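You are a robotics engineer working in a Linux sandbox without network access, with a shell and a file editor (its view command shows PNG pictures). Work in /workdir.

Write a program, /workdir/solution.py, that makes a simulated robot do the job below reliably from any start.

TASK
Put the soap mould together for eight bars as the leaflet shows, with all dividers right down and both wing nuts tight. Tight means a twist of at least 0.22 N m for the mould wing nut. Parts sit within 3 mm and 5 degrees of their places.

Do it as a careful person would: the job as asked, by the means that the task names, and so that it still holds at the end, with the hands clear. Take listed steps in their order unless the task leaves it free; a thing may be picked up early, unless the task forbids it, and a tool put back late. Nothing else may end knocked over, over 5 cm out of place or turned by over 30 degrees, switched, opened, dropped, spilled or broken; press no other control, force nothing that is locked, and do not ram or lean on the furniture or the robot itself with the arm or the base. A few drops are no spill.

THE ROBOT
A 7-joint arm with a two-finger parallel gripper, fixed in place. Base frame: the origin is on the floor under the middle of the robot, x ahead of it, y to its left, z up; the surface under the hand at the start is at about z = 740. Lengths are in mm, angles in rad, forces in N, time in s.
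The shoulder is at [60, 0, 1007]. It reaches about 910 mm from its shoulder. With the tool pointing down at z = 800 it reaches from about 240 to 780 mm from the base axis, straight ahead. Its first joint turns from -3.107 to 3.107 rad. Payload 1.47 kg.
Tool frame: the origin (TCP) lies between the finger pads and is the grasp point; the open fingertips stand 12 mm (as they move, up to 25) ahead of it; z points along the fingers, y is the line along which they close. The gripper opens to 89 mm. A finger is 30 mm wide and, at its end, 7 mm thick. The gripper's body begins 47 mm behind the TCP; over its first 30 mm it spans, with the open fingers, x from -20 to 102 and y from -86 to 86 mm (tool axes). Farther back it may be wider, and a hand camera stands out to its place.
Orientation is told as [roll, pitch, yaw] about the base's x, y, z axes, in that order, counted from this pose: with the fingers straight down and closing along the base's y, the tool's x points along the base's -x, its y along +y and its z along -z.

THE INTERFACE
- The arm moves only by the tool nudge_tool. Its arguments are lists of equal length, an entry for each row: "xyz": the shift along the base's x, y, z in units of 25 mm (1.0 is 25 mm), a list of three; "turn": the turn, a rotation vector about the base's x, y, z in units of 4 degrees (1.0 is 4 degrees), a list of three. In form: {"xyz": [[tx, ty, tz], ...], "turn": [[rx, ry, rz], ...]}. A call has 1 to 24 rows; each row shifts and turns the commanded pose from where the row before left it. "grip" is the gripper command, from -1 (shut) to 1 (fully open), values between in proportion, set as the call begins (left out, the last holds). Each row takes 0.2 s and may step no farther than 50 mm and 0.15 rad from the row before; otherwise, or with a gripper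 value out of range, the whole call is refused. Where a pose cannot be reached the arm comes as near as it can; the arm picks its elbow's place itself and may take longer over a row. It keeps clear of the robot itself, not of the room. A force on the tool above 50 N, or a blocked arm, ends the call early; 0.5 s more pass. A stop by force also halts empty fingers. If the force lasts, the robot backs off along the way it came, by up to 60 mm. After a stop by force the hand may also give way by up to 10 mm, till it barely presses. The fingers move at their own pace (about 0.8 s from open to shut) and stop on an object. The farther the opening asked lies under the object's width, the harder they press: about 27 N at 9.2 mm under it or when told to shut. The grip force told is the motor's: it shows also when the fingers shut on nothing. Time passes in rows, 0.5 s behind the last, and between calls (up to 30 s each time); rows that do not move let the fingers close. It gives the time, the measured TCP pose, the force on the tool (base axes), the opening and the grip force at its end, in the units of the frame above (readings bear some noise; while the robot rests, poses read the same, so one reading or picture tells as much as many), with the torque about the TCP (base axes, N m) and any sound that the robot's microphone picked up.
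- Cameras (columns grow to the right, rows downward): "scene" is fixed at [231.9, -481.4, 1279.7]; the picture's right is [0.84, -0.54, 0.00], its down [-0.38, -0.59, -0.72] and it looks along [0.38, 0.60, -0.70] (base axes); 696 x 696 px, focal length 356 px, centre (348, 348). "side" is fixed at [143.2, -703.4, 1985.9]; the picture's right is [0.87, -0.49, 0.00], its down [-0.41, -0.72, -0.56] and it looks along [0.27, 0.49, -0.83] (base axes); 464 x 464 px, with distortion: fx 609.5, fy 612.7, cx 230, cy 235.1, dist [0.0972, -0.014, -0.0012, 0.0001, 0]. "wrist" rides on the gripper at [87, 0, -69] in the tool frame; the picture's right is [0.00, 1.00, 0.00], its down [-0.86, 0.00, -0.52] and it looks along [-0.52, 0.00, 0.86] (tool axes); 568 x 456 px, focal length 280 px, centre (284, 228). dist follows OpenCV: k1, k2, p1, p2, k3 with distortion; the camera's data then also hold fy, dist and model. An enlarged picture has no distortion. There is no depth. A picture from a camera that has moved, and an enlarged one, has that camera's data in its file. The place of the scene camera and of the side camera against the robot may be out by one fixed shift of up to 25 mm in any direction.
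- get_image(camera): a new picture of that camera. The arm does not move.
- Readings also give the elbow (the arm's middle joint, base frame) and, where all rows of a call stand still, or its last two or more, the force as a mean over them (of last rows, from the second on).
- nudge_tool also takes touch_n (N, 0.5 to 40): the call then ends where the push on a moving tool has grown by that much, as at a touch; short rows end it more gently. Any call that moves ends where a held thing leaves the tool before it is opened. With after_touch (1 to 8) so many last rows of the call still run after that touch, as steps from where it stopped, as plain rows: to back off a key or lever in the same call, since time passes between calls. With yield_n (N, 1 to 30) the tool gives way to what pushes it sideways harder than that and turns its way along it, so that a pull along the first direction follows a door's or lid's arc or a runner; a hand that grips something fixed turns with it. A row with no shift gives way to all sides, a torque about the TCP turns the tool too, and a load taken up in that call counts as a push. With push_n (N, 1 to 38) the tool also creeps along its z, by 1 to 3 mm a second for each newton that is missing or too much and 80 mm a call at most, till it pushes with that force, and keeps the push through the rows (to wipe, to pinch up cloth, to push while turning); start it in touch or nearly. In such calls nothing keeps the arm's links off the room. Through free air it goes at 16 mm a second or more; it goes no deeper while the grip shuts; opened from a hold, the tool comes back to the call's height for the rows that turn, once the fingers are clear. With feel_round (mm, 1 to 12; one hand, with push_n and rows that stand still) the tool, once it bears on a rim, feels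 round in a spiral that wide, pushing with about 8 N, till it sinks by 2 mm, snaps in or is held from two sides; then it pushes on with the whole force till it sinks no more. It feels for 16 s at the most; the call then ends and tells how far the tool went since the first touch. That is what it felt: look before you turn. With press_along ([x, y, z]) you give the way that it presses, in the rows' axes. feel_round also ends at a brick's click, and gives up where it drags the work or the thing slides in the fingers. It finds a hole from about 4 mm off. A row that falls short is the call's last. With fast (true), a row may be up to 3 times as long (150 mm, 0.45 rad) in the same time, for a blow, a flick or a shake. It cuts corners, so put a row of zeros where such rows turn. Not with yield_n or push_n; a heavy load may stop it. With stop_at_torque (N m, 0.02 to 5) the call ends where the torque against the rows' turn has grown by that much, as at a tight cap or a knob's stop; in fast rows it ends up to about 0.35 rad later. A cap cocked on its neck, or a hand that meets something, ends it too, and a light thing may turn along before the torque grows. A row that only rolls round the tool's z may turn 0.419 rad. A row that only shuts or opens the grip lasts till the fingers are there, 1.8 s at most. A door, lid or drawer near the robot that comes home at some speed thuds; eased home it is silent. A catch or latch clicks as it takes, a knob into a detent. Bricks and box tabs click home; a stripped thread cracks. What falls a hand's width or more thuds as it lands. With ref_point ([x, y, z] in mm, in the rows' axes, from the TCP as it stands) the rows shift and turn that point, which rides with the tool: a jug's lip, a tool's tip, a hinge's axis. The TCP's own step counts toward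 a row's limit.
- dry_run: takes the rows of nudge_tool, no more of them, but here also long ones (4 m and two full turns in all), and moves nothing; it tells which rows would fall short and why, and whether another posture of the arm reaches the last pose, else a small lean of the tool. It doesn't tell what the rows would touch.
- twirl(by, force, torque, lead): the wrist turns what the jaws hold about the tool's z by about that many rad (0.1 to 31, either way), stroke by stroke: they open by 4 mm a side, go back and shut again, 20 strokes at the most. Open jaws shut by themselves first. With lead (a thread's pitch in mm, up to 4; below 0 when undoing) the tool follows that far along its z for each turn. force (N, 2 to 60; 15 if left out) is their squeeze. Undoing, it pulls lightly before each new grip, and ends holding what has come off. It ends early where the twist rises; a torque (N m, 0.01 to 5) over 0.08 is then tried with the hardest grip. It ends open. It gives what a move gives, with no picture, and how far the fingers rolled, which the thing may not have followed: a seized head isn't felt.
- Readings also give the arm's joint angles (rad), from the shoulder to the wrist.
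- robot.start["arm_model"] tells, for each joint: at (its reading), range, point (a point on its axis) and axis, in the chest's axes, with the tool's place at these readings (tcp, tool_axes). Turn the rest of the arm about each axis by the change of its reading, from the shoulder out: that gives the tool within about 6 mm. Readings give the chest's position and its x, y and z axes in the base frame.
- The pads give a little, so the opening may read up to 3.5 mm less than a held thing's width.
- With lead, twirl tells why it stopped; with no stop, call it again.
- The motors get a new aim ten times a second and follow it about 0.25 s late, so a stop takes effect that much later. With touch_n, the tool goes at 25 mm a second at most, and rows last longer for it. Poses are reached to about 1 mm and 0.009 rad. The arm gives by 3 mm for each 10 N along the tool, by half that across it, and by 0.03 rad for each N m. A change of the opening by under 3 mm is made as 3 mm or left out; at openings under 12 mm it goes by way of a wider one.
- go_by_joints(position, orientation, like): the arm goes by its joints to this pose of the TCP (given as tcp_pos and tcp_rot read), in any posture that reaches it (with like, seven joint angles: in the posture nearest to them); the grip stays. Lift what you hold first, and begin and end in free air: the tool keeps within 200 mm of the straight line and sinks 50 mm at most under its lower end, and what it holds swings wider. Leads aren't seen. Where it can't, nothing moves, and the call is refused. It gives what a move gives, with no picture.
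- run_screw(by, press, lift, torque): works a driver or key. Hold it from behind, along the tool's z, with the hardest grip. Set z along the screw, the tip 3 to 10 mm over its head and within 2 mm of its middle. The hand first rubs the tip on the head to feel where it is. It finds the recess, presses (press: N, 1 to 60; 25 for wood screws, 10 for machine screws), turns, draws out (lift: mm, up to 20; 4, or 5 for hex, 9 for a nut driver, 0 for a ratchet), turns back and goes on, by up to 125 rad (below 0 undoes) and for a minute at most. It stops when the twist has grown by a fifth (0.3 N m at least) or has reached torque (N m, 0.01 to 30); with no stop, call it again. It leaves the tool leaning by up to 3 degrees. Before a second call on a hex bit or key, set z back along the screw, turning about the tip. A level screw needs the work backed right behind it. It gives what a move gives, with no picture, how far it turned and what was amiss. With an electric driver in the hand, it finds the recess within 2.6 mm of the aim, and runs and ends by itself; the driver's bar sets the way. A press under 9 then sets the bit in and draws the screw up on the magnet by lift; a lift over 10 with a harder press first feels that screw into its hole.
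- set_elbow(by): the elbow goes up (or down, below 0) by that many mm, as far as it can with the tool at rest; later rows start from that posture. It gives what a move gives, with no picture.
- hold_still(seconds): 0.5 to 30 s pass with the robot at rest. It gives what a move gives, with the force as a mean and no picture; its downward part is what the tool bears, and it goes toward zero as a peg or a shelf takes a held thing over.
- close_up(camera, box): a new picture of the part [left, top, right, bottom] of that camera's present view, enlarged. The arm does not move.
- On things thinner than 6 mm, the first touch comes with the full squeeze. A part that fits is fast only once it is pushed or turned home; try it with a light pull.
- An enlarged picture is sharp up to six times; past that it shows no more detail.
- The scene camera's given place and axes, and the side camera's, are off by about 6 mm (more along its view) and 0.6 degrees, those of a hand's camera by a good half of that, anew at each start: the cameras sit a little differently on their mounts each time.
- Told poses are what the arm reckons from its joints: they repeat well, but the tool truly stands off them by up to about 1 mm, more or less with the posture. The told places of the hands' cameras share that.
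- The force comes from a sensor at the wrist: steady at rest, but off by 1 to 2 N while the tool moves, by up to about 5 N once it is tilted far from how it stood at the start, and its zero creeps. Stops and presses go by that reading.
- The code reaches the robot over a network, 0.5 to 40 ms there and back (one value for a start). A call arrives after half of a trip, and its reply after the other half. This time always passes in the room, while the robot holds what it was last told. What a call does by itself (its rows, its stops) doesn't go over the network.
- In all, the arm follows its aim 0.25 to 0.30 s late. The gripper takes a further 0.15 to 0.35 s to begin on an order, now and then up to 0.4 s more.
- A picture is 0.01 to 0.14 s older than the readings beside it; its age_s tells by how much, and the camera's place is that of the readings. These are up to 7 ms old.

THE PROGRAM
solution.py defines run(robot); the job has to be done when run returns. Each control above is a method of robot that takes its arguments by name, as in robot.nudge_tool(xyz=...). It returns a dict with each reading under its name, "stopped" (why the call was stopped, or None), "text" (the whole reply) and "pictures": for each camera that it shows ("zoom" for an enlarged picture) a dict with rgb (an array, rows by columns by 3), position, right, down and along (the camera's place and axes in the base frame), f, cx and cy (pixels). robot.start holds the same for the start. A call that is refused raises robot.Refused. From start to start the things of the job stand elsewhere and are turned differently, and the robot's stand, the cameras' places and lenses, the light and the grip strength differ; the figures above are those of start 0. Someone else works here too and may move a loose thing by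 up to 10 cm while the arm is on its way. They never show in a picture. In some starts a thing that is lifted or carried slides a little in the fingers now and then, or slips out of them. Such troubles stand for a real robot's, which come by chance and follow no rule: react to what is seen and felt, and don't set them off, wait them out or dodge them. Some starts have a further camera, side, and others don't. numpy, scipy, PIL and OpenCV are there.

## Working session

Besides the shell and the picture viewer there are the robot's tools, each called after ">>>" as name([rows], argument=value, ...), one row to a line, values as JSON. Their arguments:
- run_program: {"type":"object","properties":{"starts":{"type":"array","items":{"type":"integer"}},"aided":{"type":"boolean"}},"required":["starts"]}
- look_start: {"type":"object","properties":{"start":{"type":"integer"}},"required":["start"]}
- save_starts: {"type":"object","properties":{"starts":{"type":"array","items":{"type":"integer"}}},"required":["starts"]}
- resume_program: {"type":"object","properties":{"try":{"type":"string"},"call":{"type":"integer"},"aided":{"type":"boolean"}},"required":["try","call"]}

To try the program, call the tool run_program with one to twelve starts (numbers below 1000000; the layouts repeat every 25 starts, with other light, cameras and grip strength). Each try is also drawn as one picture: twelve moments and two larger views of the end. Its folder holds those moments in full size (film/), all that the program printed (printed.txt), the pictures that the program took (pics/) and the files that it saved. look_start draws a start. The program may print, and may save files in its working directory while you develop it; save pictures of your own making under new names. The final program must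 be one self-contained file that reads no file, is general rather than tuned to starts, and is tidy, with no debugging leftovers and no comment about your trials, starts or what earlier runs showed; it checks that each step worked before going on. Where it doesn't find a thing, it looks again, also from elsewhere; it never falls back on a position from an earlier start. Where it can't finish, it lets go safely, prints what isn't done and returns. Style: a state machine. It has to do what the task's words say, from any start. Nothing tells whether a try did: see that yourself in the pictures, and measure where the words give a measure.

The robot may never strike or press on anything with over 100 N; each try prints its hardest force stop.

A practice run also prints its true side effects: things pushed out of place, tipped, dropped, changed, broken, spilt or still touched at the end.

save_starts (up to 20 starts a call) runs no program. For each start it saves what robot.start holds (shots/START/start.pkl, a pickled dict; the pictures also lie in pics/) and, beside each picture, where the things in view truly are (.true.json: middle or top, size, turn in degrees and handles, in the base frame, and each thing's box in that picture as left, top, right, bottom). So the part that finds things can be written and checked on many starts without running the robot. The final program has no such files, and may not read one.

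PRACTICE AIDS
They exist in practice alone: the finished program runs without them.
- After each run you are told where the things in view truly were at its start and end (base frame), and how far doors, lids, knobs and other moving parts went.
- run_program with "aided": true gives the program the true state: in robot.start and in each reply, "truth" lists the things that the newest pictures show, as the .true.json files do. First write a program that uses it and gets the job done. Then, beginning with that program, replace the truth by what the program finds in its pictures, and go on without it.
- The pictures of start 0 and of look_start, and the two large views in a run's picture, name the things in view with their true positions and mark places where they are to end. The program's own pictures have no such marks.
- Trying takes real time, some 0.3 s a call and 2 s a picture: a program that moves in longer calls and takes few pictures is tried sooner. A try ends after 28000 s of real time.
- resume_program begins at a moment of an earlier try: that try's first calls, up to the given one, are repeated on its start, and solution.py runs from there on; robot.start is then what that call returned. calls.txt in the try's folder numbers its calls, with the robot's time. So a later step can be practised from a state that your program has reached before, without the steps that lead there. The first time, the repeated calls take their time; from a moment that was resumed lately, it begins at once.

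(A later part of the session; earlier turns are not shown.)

```bash
cd /workdir && cat src/g_bench.py src/f_plan_nut.py src/d_nut.py
```

```text
# ---------------------------------------------------------------- what is known of the table

WORK_AREA = ((190, -690), (900, 700))
SURVEY_SPOTS = ((-52, 480), (-34, 630), (-17, 400), (0, 630), (17, 400), (34, 630), (52, 480))
TALLEST_PART = TABLE_Z + RACK_FLOOR + SIDE.size[2]
PARTS = ((BAR, 2), (SIDE, 2), (END, 2), (LONG_DIVIDER, 1), (CROSS_DIVIDER, 3))

FIXED = np.full(6, 1e-6)
ON_TABLE = slack(3, 3, 0.4, 0.08, 0.08, 1)
IN_SEAT = slack(0.6, 0.6, 0.2, 0.3, 0.05, 0.3)
AT_REST = slack(4, 3, 3, 2, 1.5, 1.5)
LEVEL_IN_FINGERS = slack(0.5, 0.1, 0.001, 0.1, 0.001, 0.1)


def in_fingers(part):
    """How a held part can shift: in the plane of the pads, not across it."""
    across = np.abs(part.pose[1, :3])
    return np.r_[0.1 + 2 * (1 - across), (0.1 + 1.5 * across) * DEG]


def where_seen(part):
    """The freedom of a part seen before: one that stands or lies level keeps its height."""
    up = np.abs(part.pose[2, :3])
    if up.max() < math.cos(1.2 * DEG):
        return AT_REST
    return np.r_[0.3 + 4 * (1 - up), (0.4 + 1.5 * up) * DEG]


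class Bench:
    """The things on the table as far as they are known, and the ways to look at them and to move among them."""

    def __init__(self, robot):
        self.arm = Arm(robot)
        self.eye = Eye(robot.start["pictures"]["wrist"], self.arm.tool)
        self.lens = View(robot.start["pictures"]["wrist"], self.arm.tool, self.arm.opening)
        self.grey = self.lens.grey()
        self.base, self.fixtures, self.loose, self.seats = None, [TABLE], [], mould_seats()

    @property
    def placed(self):
        return [seat.part for seat in self.seats if seat.part]

    @property
    def boards(self):
        return [part for part in self.placed if part.shape is not NUT]

    @property
    def things(self):
        return [thing for thing in self.fixtures + [self.base] + self.placed + self.loose if thing and not thing.held]

    @property
    def load(self):
        return next((part for part in self.loose if part.held), None)

    def others(self, *bodies):
        return [thing for thing in self.things if thing is not TABLE and thing not in bodies]

    # -- moving

    def go(self, target, margin=10.0):
        """Takes the hand and its load to the pose, over everything on the way and where possible not over the mould."""
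        arm, load = self.arm, self.load
        points = skin(np.r_[finger_boxes(arm.opening), HAND_BOXES[:5]])
        if load:
            points = np.r_[points, apply(load.pose, skin(load.shape.hull))]
        relief, options = Relief(self.others(), margin), []
        floor = TABLE_Z if gap(arm.aim, target)[0] < 40 else TALLEST_PART
        for detour, distances in enumerate(((340, 560), (300, 300), (400, 400), (500, 500), (600, 600))):
            way = arm.route(target, 0, distances)
            poses = [tool for start, stop in zip(way, way[1:] + [target]) for tool in arm.between(start, stop, 10, 0.06)]
            height = max(tool[2, 3] + np.max(np.maximum(relief.under(at), floor) + margin - at[:, 2])
                         for tool in poses for at in [apply(tool, points)])
            inside = np.abs(apply(inv(self.base.pose), [tool[:3, 3] for tool in poses])) if load else np.ones((1, 3))
            exposure = np.sum(np.all(inside[:, :2] < (END_X + 10, GROOVE_Y + 20), axis=1)) if load else 0
            options.append((height + 4 * exposure + 0.3 * len(poses) + 5 * (detour > 0), height, distances))
        _, height, distances = min(options)
        arm.travel(arm.route(target, height, distances), target)

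    def overhead(self, point, height):
        """The tool's pose at which the camera, at this height, looks down on the point as steeply as the wrist allows."""
        arm, mount = self.arm, self.eye.mount
        for pitch in np.linspace(CAMERA_TILT, 0, 8):
            axes = tool_axes(arm.bearing(point), pitch)
            sight = axes @ mount[:3, 2]
            camera = np.r_[point[:2], TABLE_Z] + sight * (height - TABLE_Z) / sight[2]
            values = arm.polar(pose(camera - axes @ mount[:3, 3], axes))
            values[1] = max(values[1], 290)
            if arm.wrist(arm.from_polar(values))[0] > 0.3:
                break
        return arm.eased(values)

    # -- looking

    def view_from(self, tool):
        self.go(tool)
        return self.arm.look()

    def scan_table(self, mirrored=False):
        """Views of the whole table; mirrored, the near and the far viewpoints change places."""
        spots = [self.arm.shoulder + (1030 - distance if mirrored else distance) * rot(EZ * bearing * DEG)[:, 0]
                 for bearing, distance in SURVEY_SPOTS]
        views = [self.view_from(self.overhead(spot, 1170)) for spot in spots]
        self.grey = np.median([view.grey() for view in views], axis=0)
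        return views

    def scan_round(self, point, height=1090.0):
        """Views of the surroundings of a point from four sides."""
        turn = rot(EZ * self.arm.bearing(point))
        return [self.view_from(self.overhead(point + turn @ (out, aside, 0), height))
                for out, aside in ((-90, -70), (50, -90), (70, 70), (-70, 90))]

    def close_view(self, body, span=64.0):
        """An enlarged picture round a small thing, some `span` mm high."""
        arm, lens = self.arm, self.lens
        frame = arm.tool @ body.pose if body.held else body.frame
        point = apply(inv(arm.tool @ self.eye.mount) @ frame, body.shape.middle)
        half = min(max(span * lens.f / point[2], lens.height / 6), lens.height) / 2
        half = np.array([half * lens.width / lens.height, half])
        middle = np.clip(lens.pixels(point), half, (lens.width, lens.height) - half)
        return arm.look(np.r_[middle - half, middle + half])

    def outline(self, views):
        return NutOutline(self.eye, views, self.grey, self.things)

    def find(self, search, shape, attitudes, area, tries=1):
        """The part of this shape that the views bear out best, or None."""
        found = []
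        for attitude in attitudes:
            frames = []
            for score, frame in search.rectangles(shape, attitude, area):
                if len(frames) < tries and score > 0.25 and all(
                        norm(apply(frame, shape.middle) - apply(other, shape.middle)) > 12 for other in frames):
                    frames.append(frame)
                    up = np.round(np.abs(attitude.face[2]))
                    turns = [np.eye(4), turned_over(shape, up)]
                    if attitude.spans[0]:
                        turns += [turn @ turned_over(shape, EX) for turn in turns]
                    part, freedom = Body(shape, frame), AT_REST if attitude.spans[0] else slack(3, 2, 1, 0.3, 1, 1)
                    match = self.eye.best_fit(search.views, part, [frame @ turn for turn in turns], freedom,
                                              search.known, (3, 2, 1.5))
                    if match.convincing:
                        found.append((score + match.share, part))
        return max(found, key=lambda entry: entry[0], default=(0, None))[1]

    def find_base(self, views):
        """The pose of the base, or None."""
        level = TABLE_Z + BASE_HEIGHT
        known = [thing for thing in self.fixtures + self.loose if thing is not TABLE]
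        candidates = Search(self.eye, views, known).rectangles(BASE, Attitude(np.eye(3), (level, level)), WORK_AREA)
        base = Body(BASE, candidates[0][1])
        match = self.eye.fit(views, {base: ON_TABLE * 3}, known, (8, 5, 4, 3))[base]
        return flat_pose(*base.pose[:2, 3], level, yaw_of(base.pose)) if match.share > 0.4 else None

    def calibrate(self, views):
        """Fits the camera's seat on the hand to the fingers and to views of the bare base; tells whether they then agree."""
        self.arm.grip(0)
        self.eye.centre_on_fingers(self.arm.look())
        matches = self.eye.fit(views, {self.base: slack(10, 10, 0.1, 0.02, 0.02, 2)}, (),
                               (18, 15, 12, 9, 7, 5, 3, 2, 1.2, 0.8), slack(4, 0.05, 4, 0.5, 0.5, 0.5))
        return matches[self.base].share > 0.87

    def find_parts(self, views):
        """Finds the leaflet, the racks and the parts as they are laid out."""
        search, upright = Search(self.eye, views, [self.base]), np.eye(3)
        level = TABLE_Z + LEAFLET.size[1] / 2 * math.sin(LEAFLET_SLOPE)
        facing = Attitude(upright, (level, level), (0, 0, 40 * DEG), (LEAFLET_SLOPE, 0, -math.pi / 2))
        score, frame = search.rectangles(LEAFLET, facing, ((650, -500), (1100, 500)))[0]
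        if score > 0.25:
            self.fixtures.append(Body(LEAFLET, frame))
            search.add(self.fixtures[-1])
        for shape, count in PARTS:
            top = TABLE_Z + shape.size[2]
            heights = {BAR: (top, top), SIDE: (top, top + RACK_FLOOR)}.get(shape, (top + RACK_FLOOR,) * 2)
            for _ in range(count):
                part = self.find(search, shape, [Attitude(upright, heights, (0, 0.04 * (shape is SIDE), math.pi))], WORK_AREA, 2)
                if part:
                    self.loose.append(part)
                    search.add(part)
        self.loose += [Body(NUT, pose(place - NUT.middle)) for _, place in search.brass_spots(WORK_AREA)[:2]]
        for rack, shapes in ((LONG_RACK, [LONG_DIVIDER]), (SHORT_RACK, [END, CROSS_DIVIDER])):
            boards = [part.pose for part in self.loose if part.shape in shapes]
            if boards:
                place = np.median([board[:2, 3] for board in boards], axis=0)
                self.fixtures.append(Body(rack, flat_pose(*place, TABLE_Z + RACK_FLOOR, yaw_of(boards[0]))))

    def find_stray(self, views, shape, area):
        """Looks for a part that may rest in any way, on the table or on other things."""
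        search = Search(self.eye, views, self.others())
        if shape is NUT:
            taken = [thing.middle for thing in self.things if thing.shape is NUT]
            return next((Body(NUT, pose(place - NUT.middle)) for _, place in search.brass_spots(area)
                         if all(norm((place - other)[:2]) > 18 for other in taken)), None)
        _, thickness, height = shape.size
        attitudes = [Attitude(rot(EX * math.pi / 2), (TABLE_Z + thickness, TABLE_Z + 110), (1.1, 0.8, math.pi)),
                     Attitude(np.eye(3), (TABLE_Z + 0.8 * height, TABLE_Z + 135), (0.6, 0.7, math.pi))]
        return self.find(search, shape, attitudes, area, 3)

    def sight_mould(self, views=None):
        """Fits the mould and a held board to a new picture, or to these; gives the matches."""
        views, load = views or [self.arm.look()], self.load
        held = {load: FIXED} if load and load.shape is not NUT else {}
        clear = dict.fromkeys(held, LEVEL_IN_FINGERS) if load and load.shape.colour != "wood" else held
        before = {body: body.pose for body in [self.base, *self.boards, *held]}
        self.eye.fit(views, {self.base: ON_TABLE, **dict.fromkeys(self.boards, FIXED), **held}, self.things, (4, 2.5, 1.5))
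        matches = self.eye.fit(views, {self.base: ON_TABLE, **dict.fromkeys(self.boards, IN_SEAT), **clear},
                               self.things, (1.2, 0.8, 0.6))
        for body, match in matches.items():
            if match.belied:
                body.pose = before[body]
        return matches

    def mould_match(self, matches):
        """The match of the base and the boards in it, taken as one."""
        own = [matches[body] for body in [self.base] + self.boards]
        return Match(sum(match.seen for match in own), sum(match.found for match in own))

    def mould_stands(self):
        matches = self.sight_mould()
        return self.mould_match(matches).share > 0.6 and not any(matches[part].belied for part in self.boards)

    def sight_load(self):
        """Fits the held board to a picture; tells whether it was found."""
        load = self.load
        return self.eye.fit([self.arm.look()], {load: in_fingers(load)}, self.things, (3, 1.5, 0.8))[load].convincing


# ---------------------------------------------------------------- planning for the wing nuts

STAND_UP_PITCH = 63 * DEG


@dataclass
class NutGrasp:
    """How a nut is taken, and what for: "screw" it on, "stand" it up or "shift" it to a free spot."""
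    tool: np.ndarray
    width: float
    purpose: str

    @property
    def opening(self):
        return self.width + 10


def stands(frame):
    return frame[2, 2] > math.cos(12 * DEG)


def nut_grasps(frame):
    """Ways to take a nut from where it rests, with their cost."""
    level = apply(frame, np.concatenate(NUT_PIECES))[:, 2].min()
    if stands(frame):
        holds = [(EY, 5.0, 2 * HUB_RADIUS), (EX, TIP_HEIGHT, WING_SPAN)]
    else:
        holds = [(EZ, NUT.middle[2], NUT.size[2])]
        if abs(frame[2, 0]) < 0.2:
            holds.append((EX, TIP_HEIGHT, WING_SPAN))
    for (across, height, width), flip, pitch, roll, aside in itertools.product(
            holds, (-1, 1), (0, -3, -10, 10, -20, 20, -30, 30), (0, -7, 7), (0, -7, 7)):
        closing, point = frame[:3, :3] @ across, apply(frame, (0, 0, height))
        axes = tool_axes(math.atan2(closing[1], closing[0]) + flip * math.pi / 2, pitch * DEG, roll * DEG)
        purpose, cost = "shift", 6 + abs(aside)
        if across is EY and pitch == roll == aside == 0:
            purpose, cost = "screw", 0
        elif across is EX and aside < 0 and -10 <= pitch <= 0 and axes[:, 0] @ frame[:3, 2] > 0.9:
            purpose, cost = "stand", 0
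        tool = pose(point - axes @ (aside, 0, fingertip_reach(width)), axes)
        lowest = apply(tool, corners(box(-15.5, 15.5, -width / 2 - 12, width / 2 + 12, 0, fingertip_reach(width))))
        depth = (lowest[:, 2].min() - level - 1.0) / -axes[2, 2]
        if depth > 2.5:
            yield cost + abs(pitch + 2) / 6 + abs(roll) / 4, NutGrasp(tool @ shift(z=depth), width, purpose)


def plan_nut_grasp(arm, nut, things, like=None):
    """The best way to take the nut, or None; a way `like` an earlier one is preferred."""
    around = [thing for thing in things if thing not in (nut, TABLE)]
    options = [(cost + strain(arm, grasp.tool, 40) + (0 if like is None else gap(like, grasp.tool)[1] / 3), grasp)
               for cost, grasp in nut_grasps(nut.pose)]
    for cost, grasp in sorted(options, key=lambda option: option[0]):
        if cost < math.inf and min(hand_clearance(shift(z=rise) @ grasp.tool, grasp.opening, around)
                                   for rise in (0, 30)) > 1.5:
            return grasp
    return None


def plan_nut_rest(arm, nut, purpose, things):
    """The tool's pose that sets the held nut down on a free spot: tipped up onto its hub, or level."""
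    around = [thing for thing in things if thing not in (nut, TABLE)]
    here, options = arm.aim @ nut.pose, []
    for bearing, distance, turn in itertools.product(np.arange(-50, 51, 5) * DEG, (440, 500, 560), (0, -1.5, 1.5)):
        spot = arm.shoulder + distance * np.array([math.cos(bearing), math.sin(bearing), 0])
        if purpose == "stand":
            rest = pose(spot, tool_axes(bearing, STAND_UP_PITCH) @ nut.pose[:3, :3])
        elif here[2, 2] > 0.7:
            rest = flat_pose(*spot, bearing + turn)
        else:
            rest = flat_pose(*spot, bearing + turn + math.pi / 2) @ LYING @ (HALF_TURN if here[2, 1] < 0 else np.eye(4))
        tool = set_down(rest, TABLE_Z) @ inv(nut.pose)
        room = min(hand_clearance(tool, 60, around),
                   *(separation(tool @ nut.pose, NUT.solids, thing.frame, thing.shape.solids) - 30 for thing in around))
        if room > 10:
            options.append((strain(arm, tool, 40) + abs(turn) + norm(spot[:2] - here[:2, 3]) / 200
                            + max(0, 60 - room) / 10, tool))
    cost, tool = min(options, key=lambda option: option[0], default=(math.inf, None))
    return tool if cost < math.inf else None


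# ---------------------------------------------------------------- the wing nuts in pictures

LYING = spin(EX * math.pi / 2)


def brass(view, grey):
    """From 0 to 1, how surely each pixel is brass; `grey` is the table's colour in this light."""
    red, green, blue = np.moveaxis(cv2.GaussianBlur(view.rgb, (0, 0), 1.0) * (grey.mean() / grey), -1, 0)
    return np.clip(((green - blue) / (red + green + blue + 30) - 0.05) / 0.05, 0, 1)


def set_down(frame, level):
    """The nut's pose, raised or lowered until it rests on the level."""
    return shift(z=level - apply(frame, np.concatenate(NUT_PIECES))[:, 2].min()) @ frame


class NutOutline:
    """Compares the outline of a nut at some pose with the brass in a few enlarged views."""
    SHRINK = 6

    def __init__(self, eye, views, grey, others):
        self.eye, self.views, self.targets, self.valid = eye, views, [], []
        for view in views:
            covered = outline_mask(eye, view, view.tool, finger_boxes(view.opening + 0.6))
            for body in others:
                if "wood" in body.shape.colour:
                    covered |= outline_mask(eye, view, body.frame, body.shape.bounds[None], 1) & ~np.any(
                        [outline_mask(eye, view, bar.frame, bar.shape.bounds[None], -1.5)
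                         for bar in others if bar.shape is BAR] + [np.zeros_like(covered)], axis=0)
            metal = brass(view, grey)
            glare = (metal < 0.9) & (view.rgb[..., 1] > 215)
            self.valid.append(np.float32(~covered & ~glare))
            self.targets.append(self.coarse(metal * self.valid[-1]))

    def coarse(self, image):
        small = cv2.resize(image, None, fx=1 / self.SHRINK, fy=1 / self.SHRINK, interpolation=cv2.INTER_AREA)
        return cv2.GaussianBlur(small, (0, 0), 1.0)

    def drawn(self, nut):
        for view, valid in zip(self.views, self.valid):
            image = np.zeros(valid.shape, np.uint8)
            for piece in NUT_PIECES:
                pixels = self.eye.project(view, apply(view.frame_of(nut), piece)).clip(-4000, 4000)
                cv2.fillConvexPoly(image, cv2.convexHull(np.int32(np.round(16 * pixels))), 255, cv2.LINE_AA, 4)
            yield self.coarse(image * valid / 255)

    def agreement(self, nut):
        """The share that the drawn outline and the brass next to it have in common."""
        common = either = 1e-6
        for image, target in zip(self.drawn(nut), self.targets):
            target = target * cv2.dilate(np.uint8(image > 0.3), np.ones((13, 13), np.uint8))
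            common, either = common + np.minimum(image, target).sum(), either + np.maximum(image, target).sum()
        return common / either * (either > 30)

    def fit(self, nut, freedom, level=None):
        """Moves the nut onto the brass, within `freedom`; with `level` it stays at rest on that height."""
        start = nut.pose @ shift(*NUT.middle)

        def errors(change):
            nut.pose = nudged(start, change * freedom) @ shift(*-NUT.middle)
            if level is not None:
                nut.pose = set_down(nut.pose, level)
            return np.concatenate([0.5 * change] + [(image - target).ravel()
                                                    for image, target in zip(self.drawn(nut), self.targets)])

        def slopes(change):
            steps = np.diag(np.minimum(slack(0.25, 0.25, 0.25, 1.5, 1.5, 1.5) / freedom, 1))
            return np.array([(errors(change + step) - errors(change - step)) / (2 * step.sum()) for step in steps]).T

        errors(optimize.least_squares(errors, np.zeros(6), slopes, xtol=0.01, ftol=0.002, max_nfev=14).x)
        return self.agreement(nut)

    def search(self, nut, level):
        """Tries the nut lying and standing, turned every way, at the brass nearest to its last known place."""
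        labels, count = ndimage.label(self.targets[0] > 0.5)
        blobs = [np.argwhere(labels == k + 1) for k in range(count)]
        places = [self.eye.on_level(self.views[0], (blob.mean(axis=0)[::-1] + 0.5) * self.SHRINK, level + 8)
                  for blob in blobs if len(blob) > 25]
        if not places:
            return 0.0
        place = min(places, key=lambda point: norm(point - apply(nut.pose, NUT.middle)))
        trials = [Body(NUT, set_down(flat_pose(*place, yaw) @ attitude @ shift(*-NUT.middle), level))
                  for attitude, sweep in ((LYING, 360), (np.eye(4), 180)) for yaw in np.arange(0, sweep, 20) * DEG]
        trials = sorted(trials, key=self.agreement)[-3:]
        shares = [self.fit(trial, slack(4, 4, 4, 6, 12, 12), level) for trial in trials]
        nut.pose = trials[int(np.argmax(shares))].pose
        return max(shares)
```

```bash
cd /workdir && cat src/f_plan.py src/d_find.py
```

```text
# ---------------------------------------------------------------- planning grasps

TABLE = Body(Shape("table", "grey", (30, 30, 30)), pose((0, 0, TABLE_Z)))
TABLE.shape.solids = box(-2000, 2000, -2000, 2000, -100, 0)[None]
REACH_MARGIN = 10.0
STANDOFF = 55.0
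STEEPEST_LEAN = 66 * DEG


@dataclass(eq=False)
class Seat:
    """A place in the mould, in the frame of the base; a part meets it `entry` mm before it is home."""
    name: str
    shape: Shape
    pose: np.ndarray
    entry: float
    part: Body = None


def mould_seats():
    """The seats in the order of the leaflet."""
    quarter, bar_top = math.pi / 2, WALL_HEIGHT + BAR_THICKNESS
    return ([Seat("a long side", SIDE, flat_pose(0, y, WALL_HEIGHT, yaw), GROOVE_DEPTH)
             for y, yaw in ((-GROOVE_Y, 0), (GROOVE_Y, math.pi))]
            + [Seat("a short end", END, flat_pose(x, 0, WALL_HEIGHT, yaw), WALL_HEIGHT)
               for x, yaw in ((-END_X, -quarter), (END_X, quarter))]
            + [Seat("the long divider", LONG_DIVIDER, flat_pose(0, 0, WALL_HEIGHT), WALL_HEIGHT)]
            + [Seat("a cross divider", CROSS_DIVIDER, flat_pose(x, 0, WALL_HEIGHT, quarter), WALL_HEIGHT)
               for x in CROSS_X]
            + [Seat("a clamp bar", BAR, flat_pose(x, 0, bar_top, quarter), STUD_HEIGHT - WALL_HEIGHT)
               for x in (-STUD_X, STUD_X)]
            + [Seat("a wing nut", NUT, flat_pose(x, 0, bar_top), STUD_HEIGHT - bar_top) for x in (-STUD_X, STUD_X)])


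def separation(frame, solids, other_frame, other_solids):
    """A lower bound on the distance between two sets of boxes; below zero where they overlap."""
    own, other = frame[:3, :3].T, other_frame[:3, :3].T
    crossed = np.cross(own[:, None], other[None]).reshape(-1, 3)
    axes = np.r_[own, other, unit(crossed[np.linalg.norm(crossed, axis=1) > 0.05])]
    (middle, half), (other_middle, other_half) = (
        (apply(f, boxes.mean(axis=1)) @ axes.T, (boxes[:, 1] - boxes[:, 0]) / 2 @ np.abs(axes @ f[:3, :3]).T)
        for f, boxes in ((frame, solids), (other_frame, other_solids)))
    return (np.abs(middle[:, None] - other_middle) - half[:, None] - other_half).max(axis=2).min()


def clearance(frame, solids, bodies):
    return min((separation(frame, solids, body.frame, body.shape.solids) for body in bodies), default=math.inf)


def hand_clearance(tool, opening, bodies):
    return clearance(tool, np.r_[finger_boxes(opening), HAND_BOXES], bodies)


def strain(arm, tool, rise):
    """How awkward it is for the arm to work at a pose and `rise` mm above it; infinite where it cannot."""
    lean = math.atan2(norm(tool[:2, 2]), -tool[2, 2])
    if lean > STEEPEST_LEAN:
        return math.inf
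    spare = min(arm.spare_reach(tool), arm.spare_reach(shift(z=rise) @ tool))
    if spare < REACH_MARGIN:
        return math.inf
    bend, twist = arm.wrist(tool)
    if bend < LEAST_BEND or abs(twist) > MOST_TWIST:
        return math.inf
    return (max(0.0, 30 - spare) / 10 + max(0.0, abs(twist) - 2.6) * 12 + 0.1 * abs(twist) + max(0.0, 0.4 - bend) * 12
            + max(0.0, lean - 48 * DEG) / (4 * DEG))


def cheapest(options, surcharge):
    """Of (cost, option) pairs the option that is cheapest once a surcharge, dear to work out, is added."""
    best = math.inf, None
    for cost, option in sorted(options, key=lambda pair: pair[0]):
        if cost >= best[0]:
            break
        best = min(best, (cost + surcharge(option), option), key=lambda pair: pair[0])
    return best[1]


@dataclass(eq=False)
class Grasp:
    """The tool's pose in the part's frame as the fingers close, and once they have drawn the part square."""
    closing: np.ndarray
    holding: np.ndarray
    width: float
    play: float
    cost: float

    @property
    def opening(self):
        return self.width + 2 * self.play

    def crowding(self, tool, around):
        """The cost of what is near the hand at this pose of the tool and on its way there."""
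        room = min(hand_clearance(tool @ shift(z=-back), self.opening, around) for back in (0, STANDOFF))
        return max(0.0, 5 - room) / 2 if room > 1 else math.inf


def grasp_from_above(width, offset, depth, yaw, pitch, roll=0.0, play=7.0, cost=0.0):
    tip = (offset, 0, 15.5 * abs(math.sin(pitch)) - depth)
    closing, holding = (pose(tip, tool_axes(yaw, pitch, lean)) @ shift(z=-fingertip_reach(width)) for lean in (roll, 0))
    return Grasp(closing, holding, width, play, cost + abs(pitch) / (6 * DEG) + abs(roll) / (4 * DEG) + (7 - play) / 2)


@functools.cache
def seating_grasps(shape):
    """Ways to hold a part by its faces so that it can go into the mould with an end or a notch in the camera's view.

    The offsets count away from the camera's side.
    """
    offsets = {SIDE: (0, -25, 25, -50, 50, -75, 75), LONG_DIVIDER: (-20, -35, 0, 25, -60, 50),
               BAR: (0, -20, 20, -40, 40)}.get(shape, (22, 17, 28, 11, -24, -32))
    depths = (11, 16) if shape is BAR else (28, 21)
    rolls = (0, -8, 8, -16, 16) if shape is BAR else (0,)
    return [grasp_from_above(shape.size[1], -offset * math.cos(yaw), depth, yaw, pitch * DEG, roll * DEG, play,
                             0.7 * rank + 3 * (depth != depths[0]))
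            for (rank, offset), depth, yaw, pitch, roll, play in itertools.product(
                enumerate(offsets), depths, (0, math.pi), (0, 8, -8, 16, -16, 24, 32, 40, 48), rolls, (7, 3.5))]


@functools.cache
def shifting_grasps(shape):
    """Ways to hold a part from any of its four long faces, only to set it down in another way."""
    result = []
    for quarters in range(4):
        stance = turned_over(shape, EX, quarters * math.pi / 2)
        length, width, height = np.abs(stance[:3, :3] @ shape.size)
        top = stance @ shift(*shape.middle + EZ * height / 2)
        if shape is BAR and quarters % 2:
            top, width = shift(z=(width - BAR_THICKNESS) / 2) @ top, BAR_THICKNESS
        for offset, yaw, pitch, depth, play in itertools.product(
                (0, -0.15, 0.15, -0.3, 0.3), (0, math.pi), (0, -12, 12, -28, 28, -45, 45),
                (min(height - 1.2, 26), min(height / 2, 14)) if height > 6 else (height - 1.2,), (7, 3.5)):
            grasp = grasp_from_above(width, offset * length, depth, yaw, pitch * DEG, 0, play,
                                     abs(offset) * length / 15 + 3 * (depth < min(height - 2, 20)))
            result.append(replace(grasp, closing=top @ grasp.closing, holding=top @ grasp.holding))
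    return [grasp for grasp in result if separation(grasp.closing, HAND_BOXES, np.eye(4), shape.hull) > 3]


@dataclass(eq=False)
class Plan:
    """Takes the part, thought of as turned by one of its symmetries, into a seat or else through poses to rest."""
    part: Body
    symmetry: np.ndarray
    grasp: Grasp
    seat: Seat = None
    rest: list = None


def plan_seating(arm, base, parts, seats, things):
    """The easiest way to bring one of the parts into one of the seats, or None."""
    shape, options = seats[0].shape, []
    for grasp in seating_grasps(shape):
        puts = [(strain(arm, base.pose @ seat.pose @ grasp.holding, seat.entry + 10), seat) for seat in seats]
        for part, turn in itertools.product(parts, symmetries(shape)):
            take = grasp.cost + strain(arm, part.frame @ turn @ grasp.closing, 40)
            options += [(take + put, Plan(part, turn, grasp, seat)) for put, seat in puts]

    def crowding(plan):
        around, grasp = [thing for thing in things if thing is not plan.part], plan.grasp
        cost = grasp.crowding(plan.part.frame @ plan.symmetry @ grasp.closing, around)
        return cost + (cost < math.inf and grasp.crowding(base.pose @ plan.seat.pose @ grasp.holding, around))
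    return cheapest(options, crowding)


def free_spots(arm, things, count):
    """Places on the table within easy reach that have the most room round them."""
    relief = Relief(things)
    room = ndimage.distance_transform_edt(relief.heights <= TABLE_Z + 1) * relief.CELL
    spots = [np.r_[arm.shoulder[:2] + distance * np.array([math.cos(bearing), math.sin(bearing)]), TABLE_Z]
             for bearing in np.arange(-56, 57, 7) * DEG for distance in (330, 400, 470, 540, 610)]
    spots = [spot for spot in spots if spot[0] > 330 and abs(spot[1]) < 470]
    return sorted(spots, key=lambda spot: -room[tuple(relief.cell_of(spot))])[:count]


def resting(frame, shape, level):
    """The pose raised or lowered until the shape rests on the level."""
    return shift(z=level - apply(frame, corners(shape.bounds))[:, 2].min()) @ frame


def plan_standing(arm, shape, grasp, things):
    """The tool's pose that stands a held board on a free spot near by."""
    around, options = [thing for thing in things if thing is not TABLE], []
    for spot, yaw in itertools.product(free_spots(arm, things, 14), np.arange(12) * math.pi / 6):
        rest = resting(flat_pose(*spot, yaw), shape, TABLE_Z)
        tool, room = rest @ grasp.holding, clearance(rest, shape.solids, around)
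        options.append((strain(arm, tool, 100) + max(0.0, 40 - room) / 2 + gap(tool, arm.aim)[0] / 150
                        + abs(arm.heading(tool) - arm.heading(arm.aim)), tool))
    tool = cheapest(options, lambda option: grasp.crowding(option, around))
    if tool is None:
        raise Trouble("there is no room to stand the %s on the table" % shape.name)
    return tool


def propping(shape, slot, width):
    """Poses in which a divider, set on end into a wide slot, leans more and more until the pegs hold it."""
    half = shape.size[1] / 2
    most = math.atan((width - 1.65 * half) / PEG_HEIGHT)
    for lean in np.linspace(most / 2, most, 10):
        yield slot @ shift(y=PEG_HEIGHT / 2 * math.tan(lean), z=half * math.sin(lean)) @ spin(EX * lean)


def rests(arm, shape, things):
    """Ways to leave a part, each with its cost: upright, on end or flat.

    A divider is too thin to stand, so it is propped on end in a rack.
    """
    quarter, to_middle = math.pi / 2, shift(*-shape.middle)
    attitudes = [(spin(EX * side * quarter), 9) for side in (-1, 1)]
    if shape not in DIVIDERS:
        attitudes += [(spin(EY * side * quarter), 3) for side in (-1, 1)] + [(np.eye(4), 0)]
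    for (rank, spot), (attitude, cost), yaw in itertools.product(
            enumerate(free_spots(arm, things, 10)), attitudes, np.arange(8) * math.pi / 4):
        frame = flat_pose(*spot, arm.bearing(spot) + yaw) @ attitude @ to_middle
        yield cost + rank / 4, [resting(frame, shape, TABLE_Z)]
    racks = [thing for thing in things if thing.shape in WIDE_SLOTS and shape in DIVIDERS]
    for rack, row, side, lean, end, edge in itertools.product(racks, *[(-1, 1)] * 5):
        x, y, width = WIDE_SLOTS[rack.shape]
        slot = rack.pose @ flat_pose(row * x, side * y, 0, (lean + 1) * quarter)
        on_end = shift(z=shape.size[0] / 2) @ spin(EZ * (edge + 1) * quarter) @ spin(EY * end * quarter) @ to_middle
        yield 3 + (15 - width) / 2, [foot @ on_end for foot in propping(shape, slot, width)]


def plan_shifting(arm, base, part, seats, things, held=None):
    """A way to set the part down so that it can then be seated, or at least lies flat and free; None if none."""
    around, shape = [thing for thing in things if thing is not part], part.shape
    takes = [(0.0, held)] if held else [(grasp.cost + strain(arm, part.frame @ grasp.closing, 40), grasp)
                                        for grasp in shifting_grasps(shape)]
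    if not held:
        takes = [(cost + grasp.crowding(part.frame @ grasp.closing, around), grasp)
                 for cost, grasp in takes if cost < math.inf]
    takes = [take for take in sorted(takes, key=lambda take: take[0])[:40] if take[0] < math.inf]
    others = [thing for thing in around if thing is not TABLE]
    options, outlook = [], {}
    for rest_cost, rest in rests(arm, shape, around):
        ends = rest[::max(1, len(rest) - 1)]
        near = [thing for thing in others if len(rest) == 1 or thing.shape not in WIDE_SLOTS]
        if min(clearance(frame, shape.solids, near) for frame in ends) > (30 if len(rest) == 1 else 12):
            options += [(cost + rest_cost + max(strain(arm, frame @ grasp.holding, 40) for frame in ends),
                         Plan(part, np.eye(4), grasp, rest=rest)) for cost, grasp in takes]

    def surcharge(plan):
        rest, grasp = plan.rest, plan.grasp
        if outlook.get(id(rest)) == math.inf:
            return math.inf
        cost = max(grasp.crowding(frame @ grasp.holding, around) for frame in (rest[0], rest[-1]))
        if cost < math.inf and id(rest) not in outlook:
            if abs(rest[-1][2, 1]) > 0.99:
                outlook[id(rest)] = 12.0
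            else:
                outlook[id(rest)] = 0.0 if plan_seating(arm, base, [Body(shape, rest[-1])], seats, around) else math.inf
        return cost + outlook.get(id(rest), 0.0)
    return cheapest(options, surcharge)


# ---------------------------------------------------------------- finding things on the table

HALF_TURN = spin(EZ * math.pi)


def outline_mask(eye, view, frame, solids, grow=0):
    """The pixels that the boxes cover."""
    mask = np.zeros((view.height, view.width), np.uint8)
    to_camera = inv(eye.camera(view)) @ frame
    for solid in grown(solids, grow):
        points = apply(to_camera, corners(solid))
        if points[:, 2].max() > 10:
            points[:, 2] = np.maximum(points[:, 2], 10)
            cv2.fillConvexPoly(mask, cv2.convexHull(np.int32(np.round(view.pixels(points)))), 1)
    return mask > 0


def skin(solids, spacing=16.0):
    """Points over the faces of the boxes."""
    points = []
    for low, high in solids:
        grid = np.array(list(itertools.product(*(np.linspace(a, b, math.ceil((b - a) / spacing) + 1)
                                                 for a, b in zip(low, high)))))
        points.append(grid[np.any((grid == low) | (grid == high), axis=1)])
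    return np.concatenate(points)


class Relief:
    """The height of the known things over a grid on the table."""
    CELL, ORIGIN, CELLS = 3.0, np.array([0.0, -900.0]), (400, 600)

    def __init__(self, bodies, grow=0.0):
        self.heights = np.full(self.CELLS, TABLE_Z)
        for body in bodies:
            for solid in grown(body.shape.hull, grow):
                low, high = np.sort(self.cell_of(apply(body.frame, corners(solid))), axis=0)[[0, -1]]
                window = tuple(slice(first, last + 1) for first, last in zip(low, high))
                places = self.ORIGIN + self.CELL * np.moveaxis(np.mgrid[window], 0, -1)
                tops = 2000 - first_hit(np.dstack([places, np.full(places.shape[:2], 2000)]), -EZ, body.frame, solid[None])
                self.heights[window] = np.maximum(self.heights[window], tops)

    def cell_of(self, points):
        return np.clip(np.int32((points[..., :2] - self.ORIGIN) / self.CELL + 0.5), 0, np.subtract(self.CELLS, 1))

    def under(self, points):
        cells = self.cell_of(points)
        return self.heights[cells[..., 0], cells[..., 1]]


@dataclass
class Attitude:
    """A way to rest: the turn that brings a face up, that face's heights, and the span of its roll, pitch and yaw."""
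    face: np.ndarray
    heights: tuple
    spans: tuple = (0.0, 0.0, math.pi)
    angles: tuple = (0.0, 0.0, 0.0)


class Search:
    """Looks in several views for a part's upper face: a rectangle of its colour, brighter than what is round it."""

    def __init__(self, eye, views, known):
        self.eye, self.views, self.known = eye, views, []
        self.random = np.random.default_rng(len(known))
        self.depths = [np.where(outline_mask(eye, view, view.tool, np.r_[finger_boxes(view.opening), HAND_BOXES[:1]], 3),
                                0, 3000).astype(np.float32) for view in views]
        self.covers = [np.full(depth.shape, "", "U5") for depth in self.depths]
        self.add(*known)

    def add(self, *bodies):
        """Takes bodies as known: they hide what is behind them and account for their own colour."""
        self.known += bodies
        self.relief = Relief([body for body in self.known if not body.held], -1.0)
        for body, (view, depth, cover) in itertools.product(bodies, zip(self.views, self.depths, self.covers)):
            frame = view.frame_of(body)
            rows, columns = np.nonzero(outline_mask(self.eye, view, frame, body.shape.hull, 3))
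            start, rays = self.eye.camera(view)[:3, 3], self.eye.rays(view, np.c_[columns, rows])
            depth[rows, columns] = np.minimum(depth[rows, columns], first_hit(start, rays, frame, body.shape.hull))
            cover[rows, columns] = body.shape.colour.split()[-1]

    def layers(self, colour):
        """For each view: the key channel, the colour's likeness, its part that is not accounted for, and depth."""
        for view, depth, cover in zip(self.views, self.depths, self.covers):
            like = view.likeness(colour)
            key = view.key(colour) / view.grey().mean() if colour in KEY_CHANNEL else like
            yield np.float32(np.dstack([key, like, like * (cover != colour.split()[-1]), depth]))

    def readings(self, layers, points):
        """What each view's layers hold at a table of points, and which of these the view shows."""
        for view, layer in zip(self.views, layers):
            to_camera = np.float32(inv(self.eye.camera(view)))
            in_camera = (points.reshape(-1, 3) @ to_camera[:3, :3].T + to_camera[:3, 3]).reshape(points.shape)
            values = cv2.remap(layer, np.float32(view.pixels(in_camera)), None, cv2.INTER_LINEAR)
            yield values, in_camera[..., 2] < values[..., 3] + 4

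    def presence(self, layers, points, own_colour=0.0):
        """How surely the views show the colour at the points, counting less where known things have it."""
        total, count = 0.0, 0.5
        for values, shown in self.readings(layers, points):
            total, count = total + shown * (values[..., 2] + own_colour * (values[..., 1] - values[..., 2])), count + shown
        return total / count

    def scores(self, layers, size, centres, axes, blur):
        """How well rectangles with these centres and axes fit; `blur` is how far their edges may be off."""
        spread = np.linspace(-0.44, 0.44, 6)
        rim = np.array([(x, side / 2, 0) for side in (-1, 1) for x in spread]
                       + [(side / 2, y, 0) for side in (-1, 1) for y in (-0.25, 0.25)])
        out = np.trunc(2 * rim)
        local = np.r_[rim * size - out * np.minimum(blur, size / 2), rim * size + out * (blur + 0.7)]
        points = np.float32(centres[:, None] + local @ np.swapaxes(axes, 1, 2))
        total, count = 0.0, 0.5
        for values, shown in self.readings(layers, points):
            (inside, outside), shown = np.split(values, 2, axis=1), np.logical_and(*np.split(shown, 2, axis=1))
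            step = np.clip(5 * (inside[..., 0] - outside[..., 0]), -0.5, 1)
            total = total + shown * (inside[..., 1] * (0.6 * step + 0.3) + 0.4 * inside[..., 2] - 0.3)
            count = count + shown
        spine = points[:, :len(rim)] - 0.8 * size[2] * axes[:, None, :, 2]
        sunk = np.mean(np.clip((self.relief.under(spine) - spine[..., 2] - 3) / 6, 0, 1), axis=1)
        return (total / count) @ np.r_[np.full(12, 0.7 / 12), np.full(4, 0.3 / 4)] - 0.5 * sunk

    def rectangles(self, shape, attitude, area):
        """The likeliest poses of the shape in this attitude, with their scores."""
        layers, random = list(self.layers(shape.colour)), self.random
        size = np.abs(attitude.face @ shape.size)
        spans = np.array(attitude.spans)
        places = np.float32(random.uniform(np.r_[area[0], attitude.heights[0]], np.r_[area[1], attitude.heights[1]],
                                           (600, 600, 3)))
        odds = (self.presence(layers, places, 0.5) ** 4).ravel() + 1e-9
        centres = places.reshape(-1, 3)[random.choice(odds.size, 20000, p=odds / odds.sum(dtype=float))]
        angles = random.uniform(-spans, spans, centres.shape) * random.random((len(centres), 1)) ** (1, 1, 0)
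        for blur, count in ((5, 400), (5, 300), (4, 300), (4, 200), (3, 200), (3, 100), (2, 100), (2, 100), (1.5, 40)):
            axes = Rotation.from_euler("xyz", angles + attitude.angles).as_matrix()
            scores = self.scores(layers, size, centres, axes, blur)
            order = np.argsort(-scores)
            niches = np.round(np.c_[centres / (4 * blur), wrap(angles[:, 2], math.pi) / 0.15])[order]
            best = order[np.sort(np.unique(niches, axis=0, return_index=True)[1])[:count]]
            results = [(scores[k], pose(centres[k], axes[k])) for k in best]
            parents = np.repeat(best, 4000 // len(best))
            stride = blur * random.random((len(parents), 1)) * (np.diff(parents, prepend=-1) == 0)[:, None]
            moves = random.normal(size=(len(parents), 3)) * stride * (4, 1, 2)
            centres = centres[parents] + np.einsum("nij,nj->ni", axes[parents], moves)
            centres[:, 2] = np.clip(centres[:, 2], *attitude.heights)
            angles = angles[parents] + random.normal(size=(len(parents), 3)) * stride * (5, 4, 2) / size[[1, 0, 0]]
            angles[:, :2] = np.clip(angles[:, :2], -spans[:2], spans[:2])
        to_shape = shift(z=-size[2] / 2) @ pose(axes=attitude.face) @ shift(*-shape.middle)
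        return [(score, frame @ to_shape) for score, frame in results]

    def brass_spots(self, area):
        """Places where the views agree on brass that lies on top of the known things, the surest first."""
        places = np.moveaxis(np.mgrid[area[0][0]:area[1][0]:3, area[0][1]:area[1][1]:3, :1], 0, -1)[:, :, 0]
        places[..., 2] = self.relief.under(places) + NUT.middle[2]
        amount = cv2.GaussianBlur(np.float32(self.presence(list(self.layers("brass")), np.float32(places))), (0, 0), 2.5)
        peaks = (amount == ndimage.maximum_filter(amount, 15)) & (amount > 0.05)
        return sorted(zip(amount[peaks], places[peaks]), key=lambda spot: -spot[0])
```

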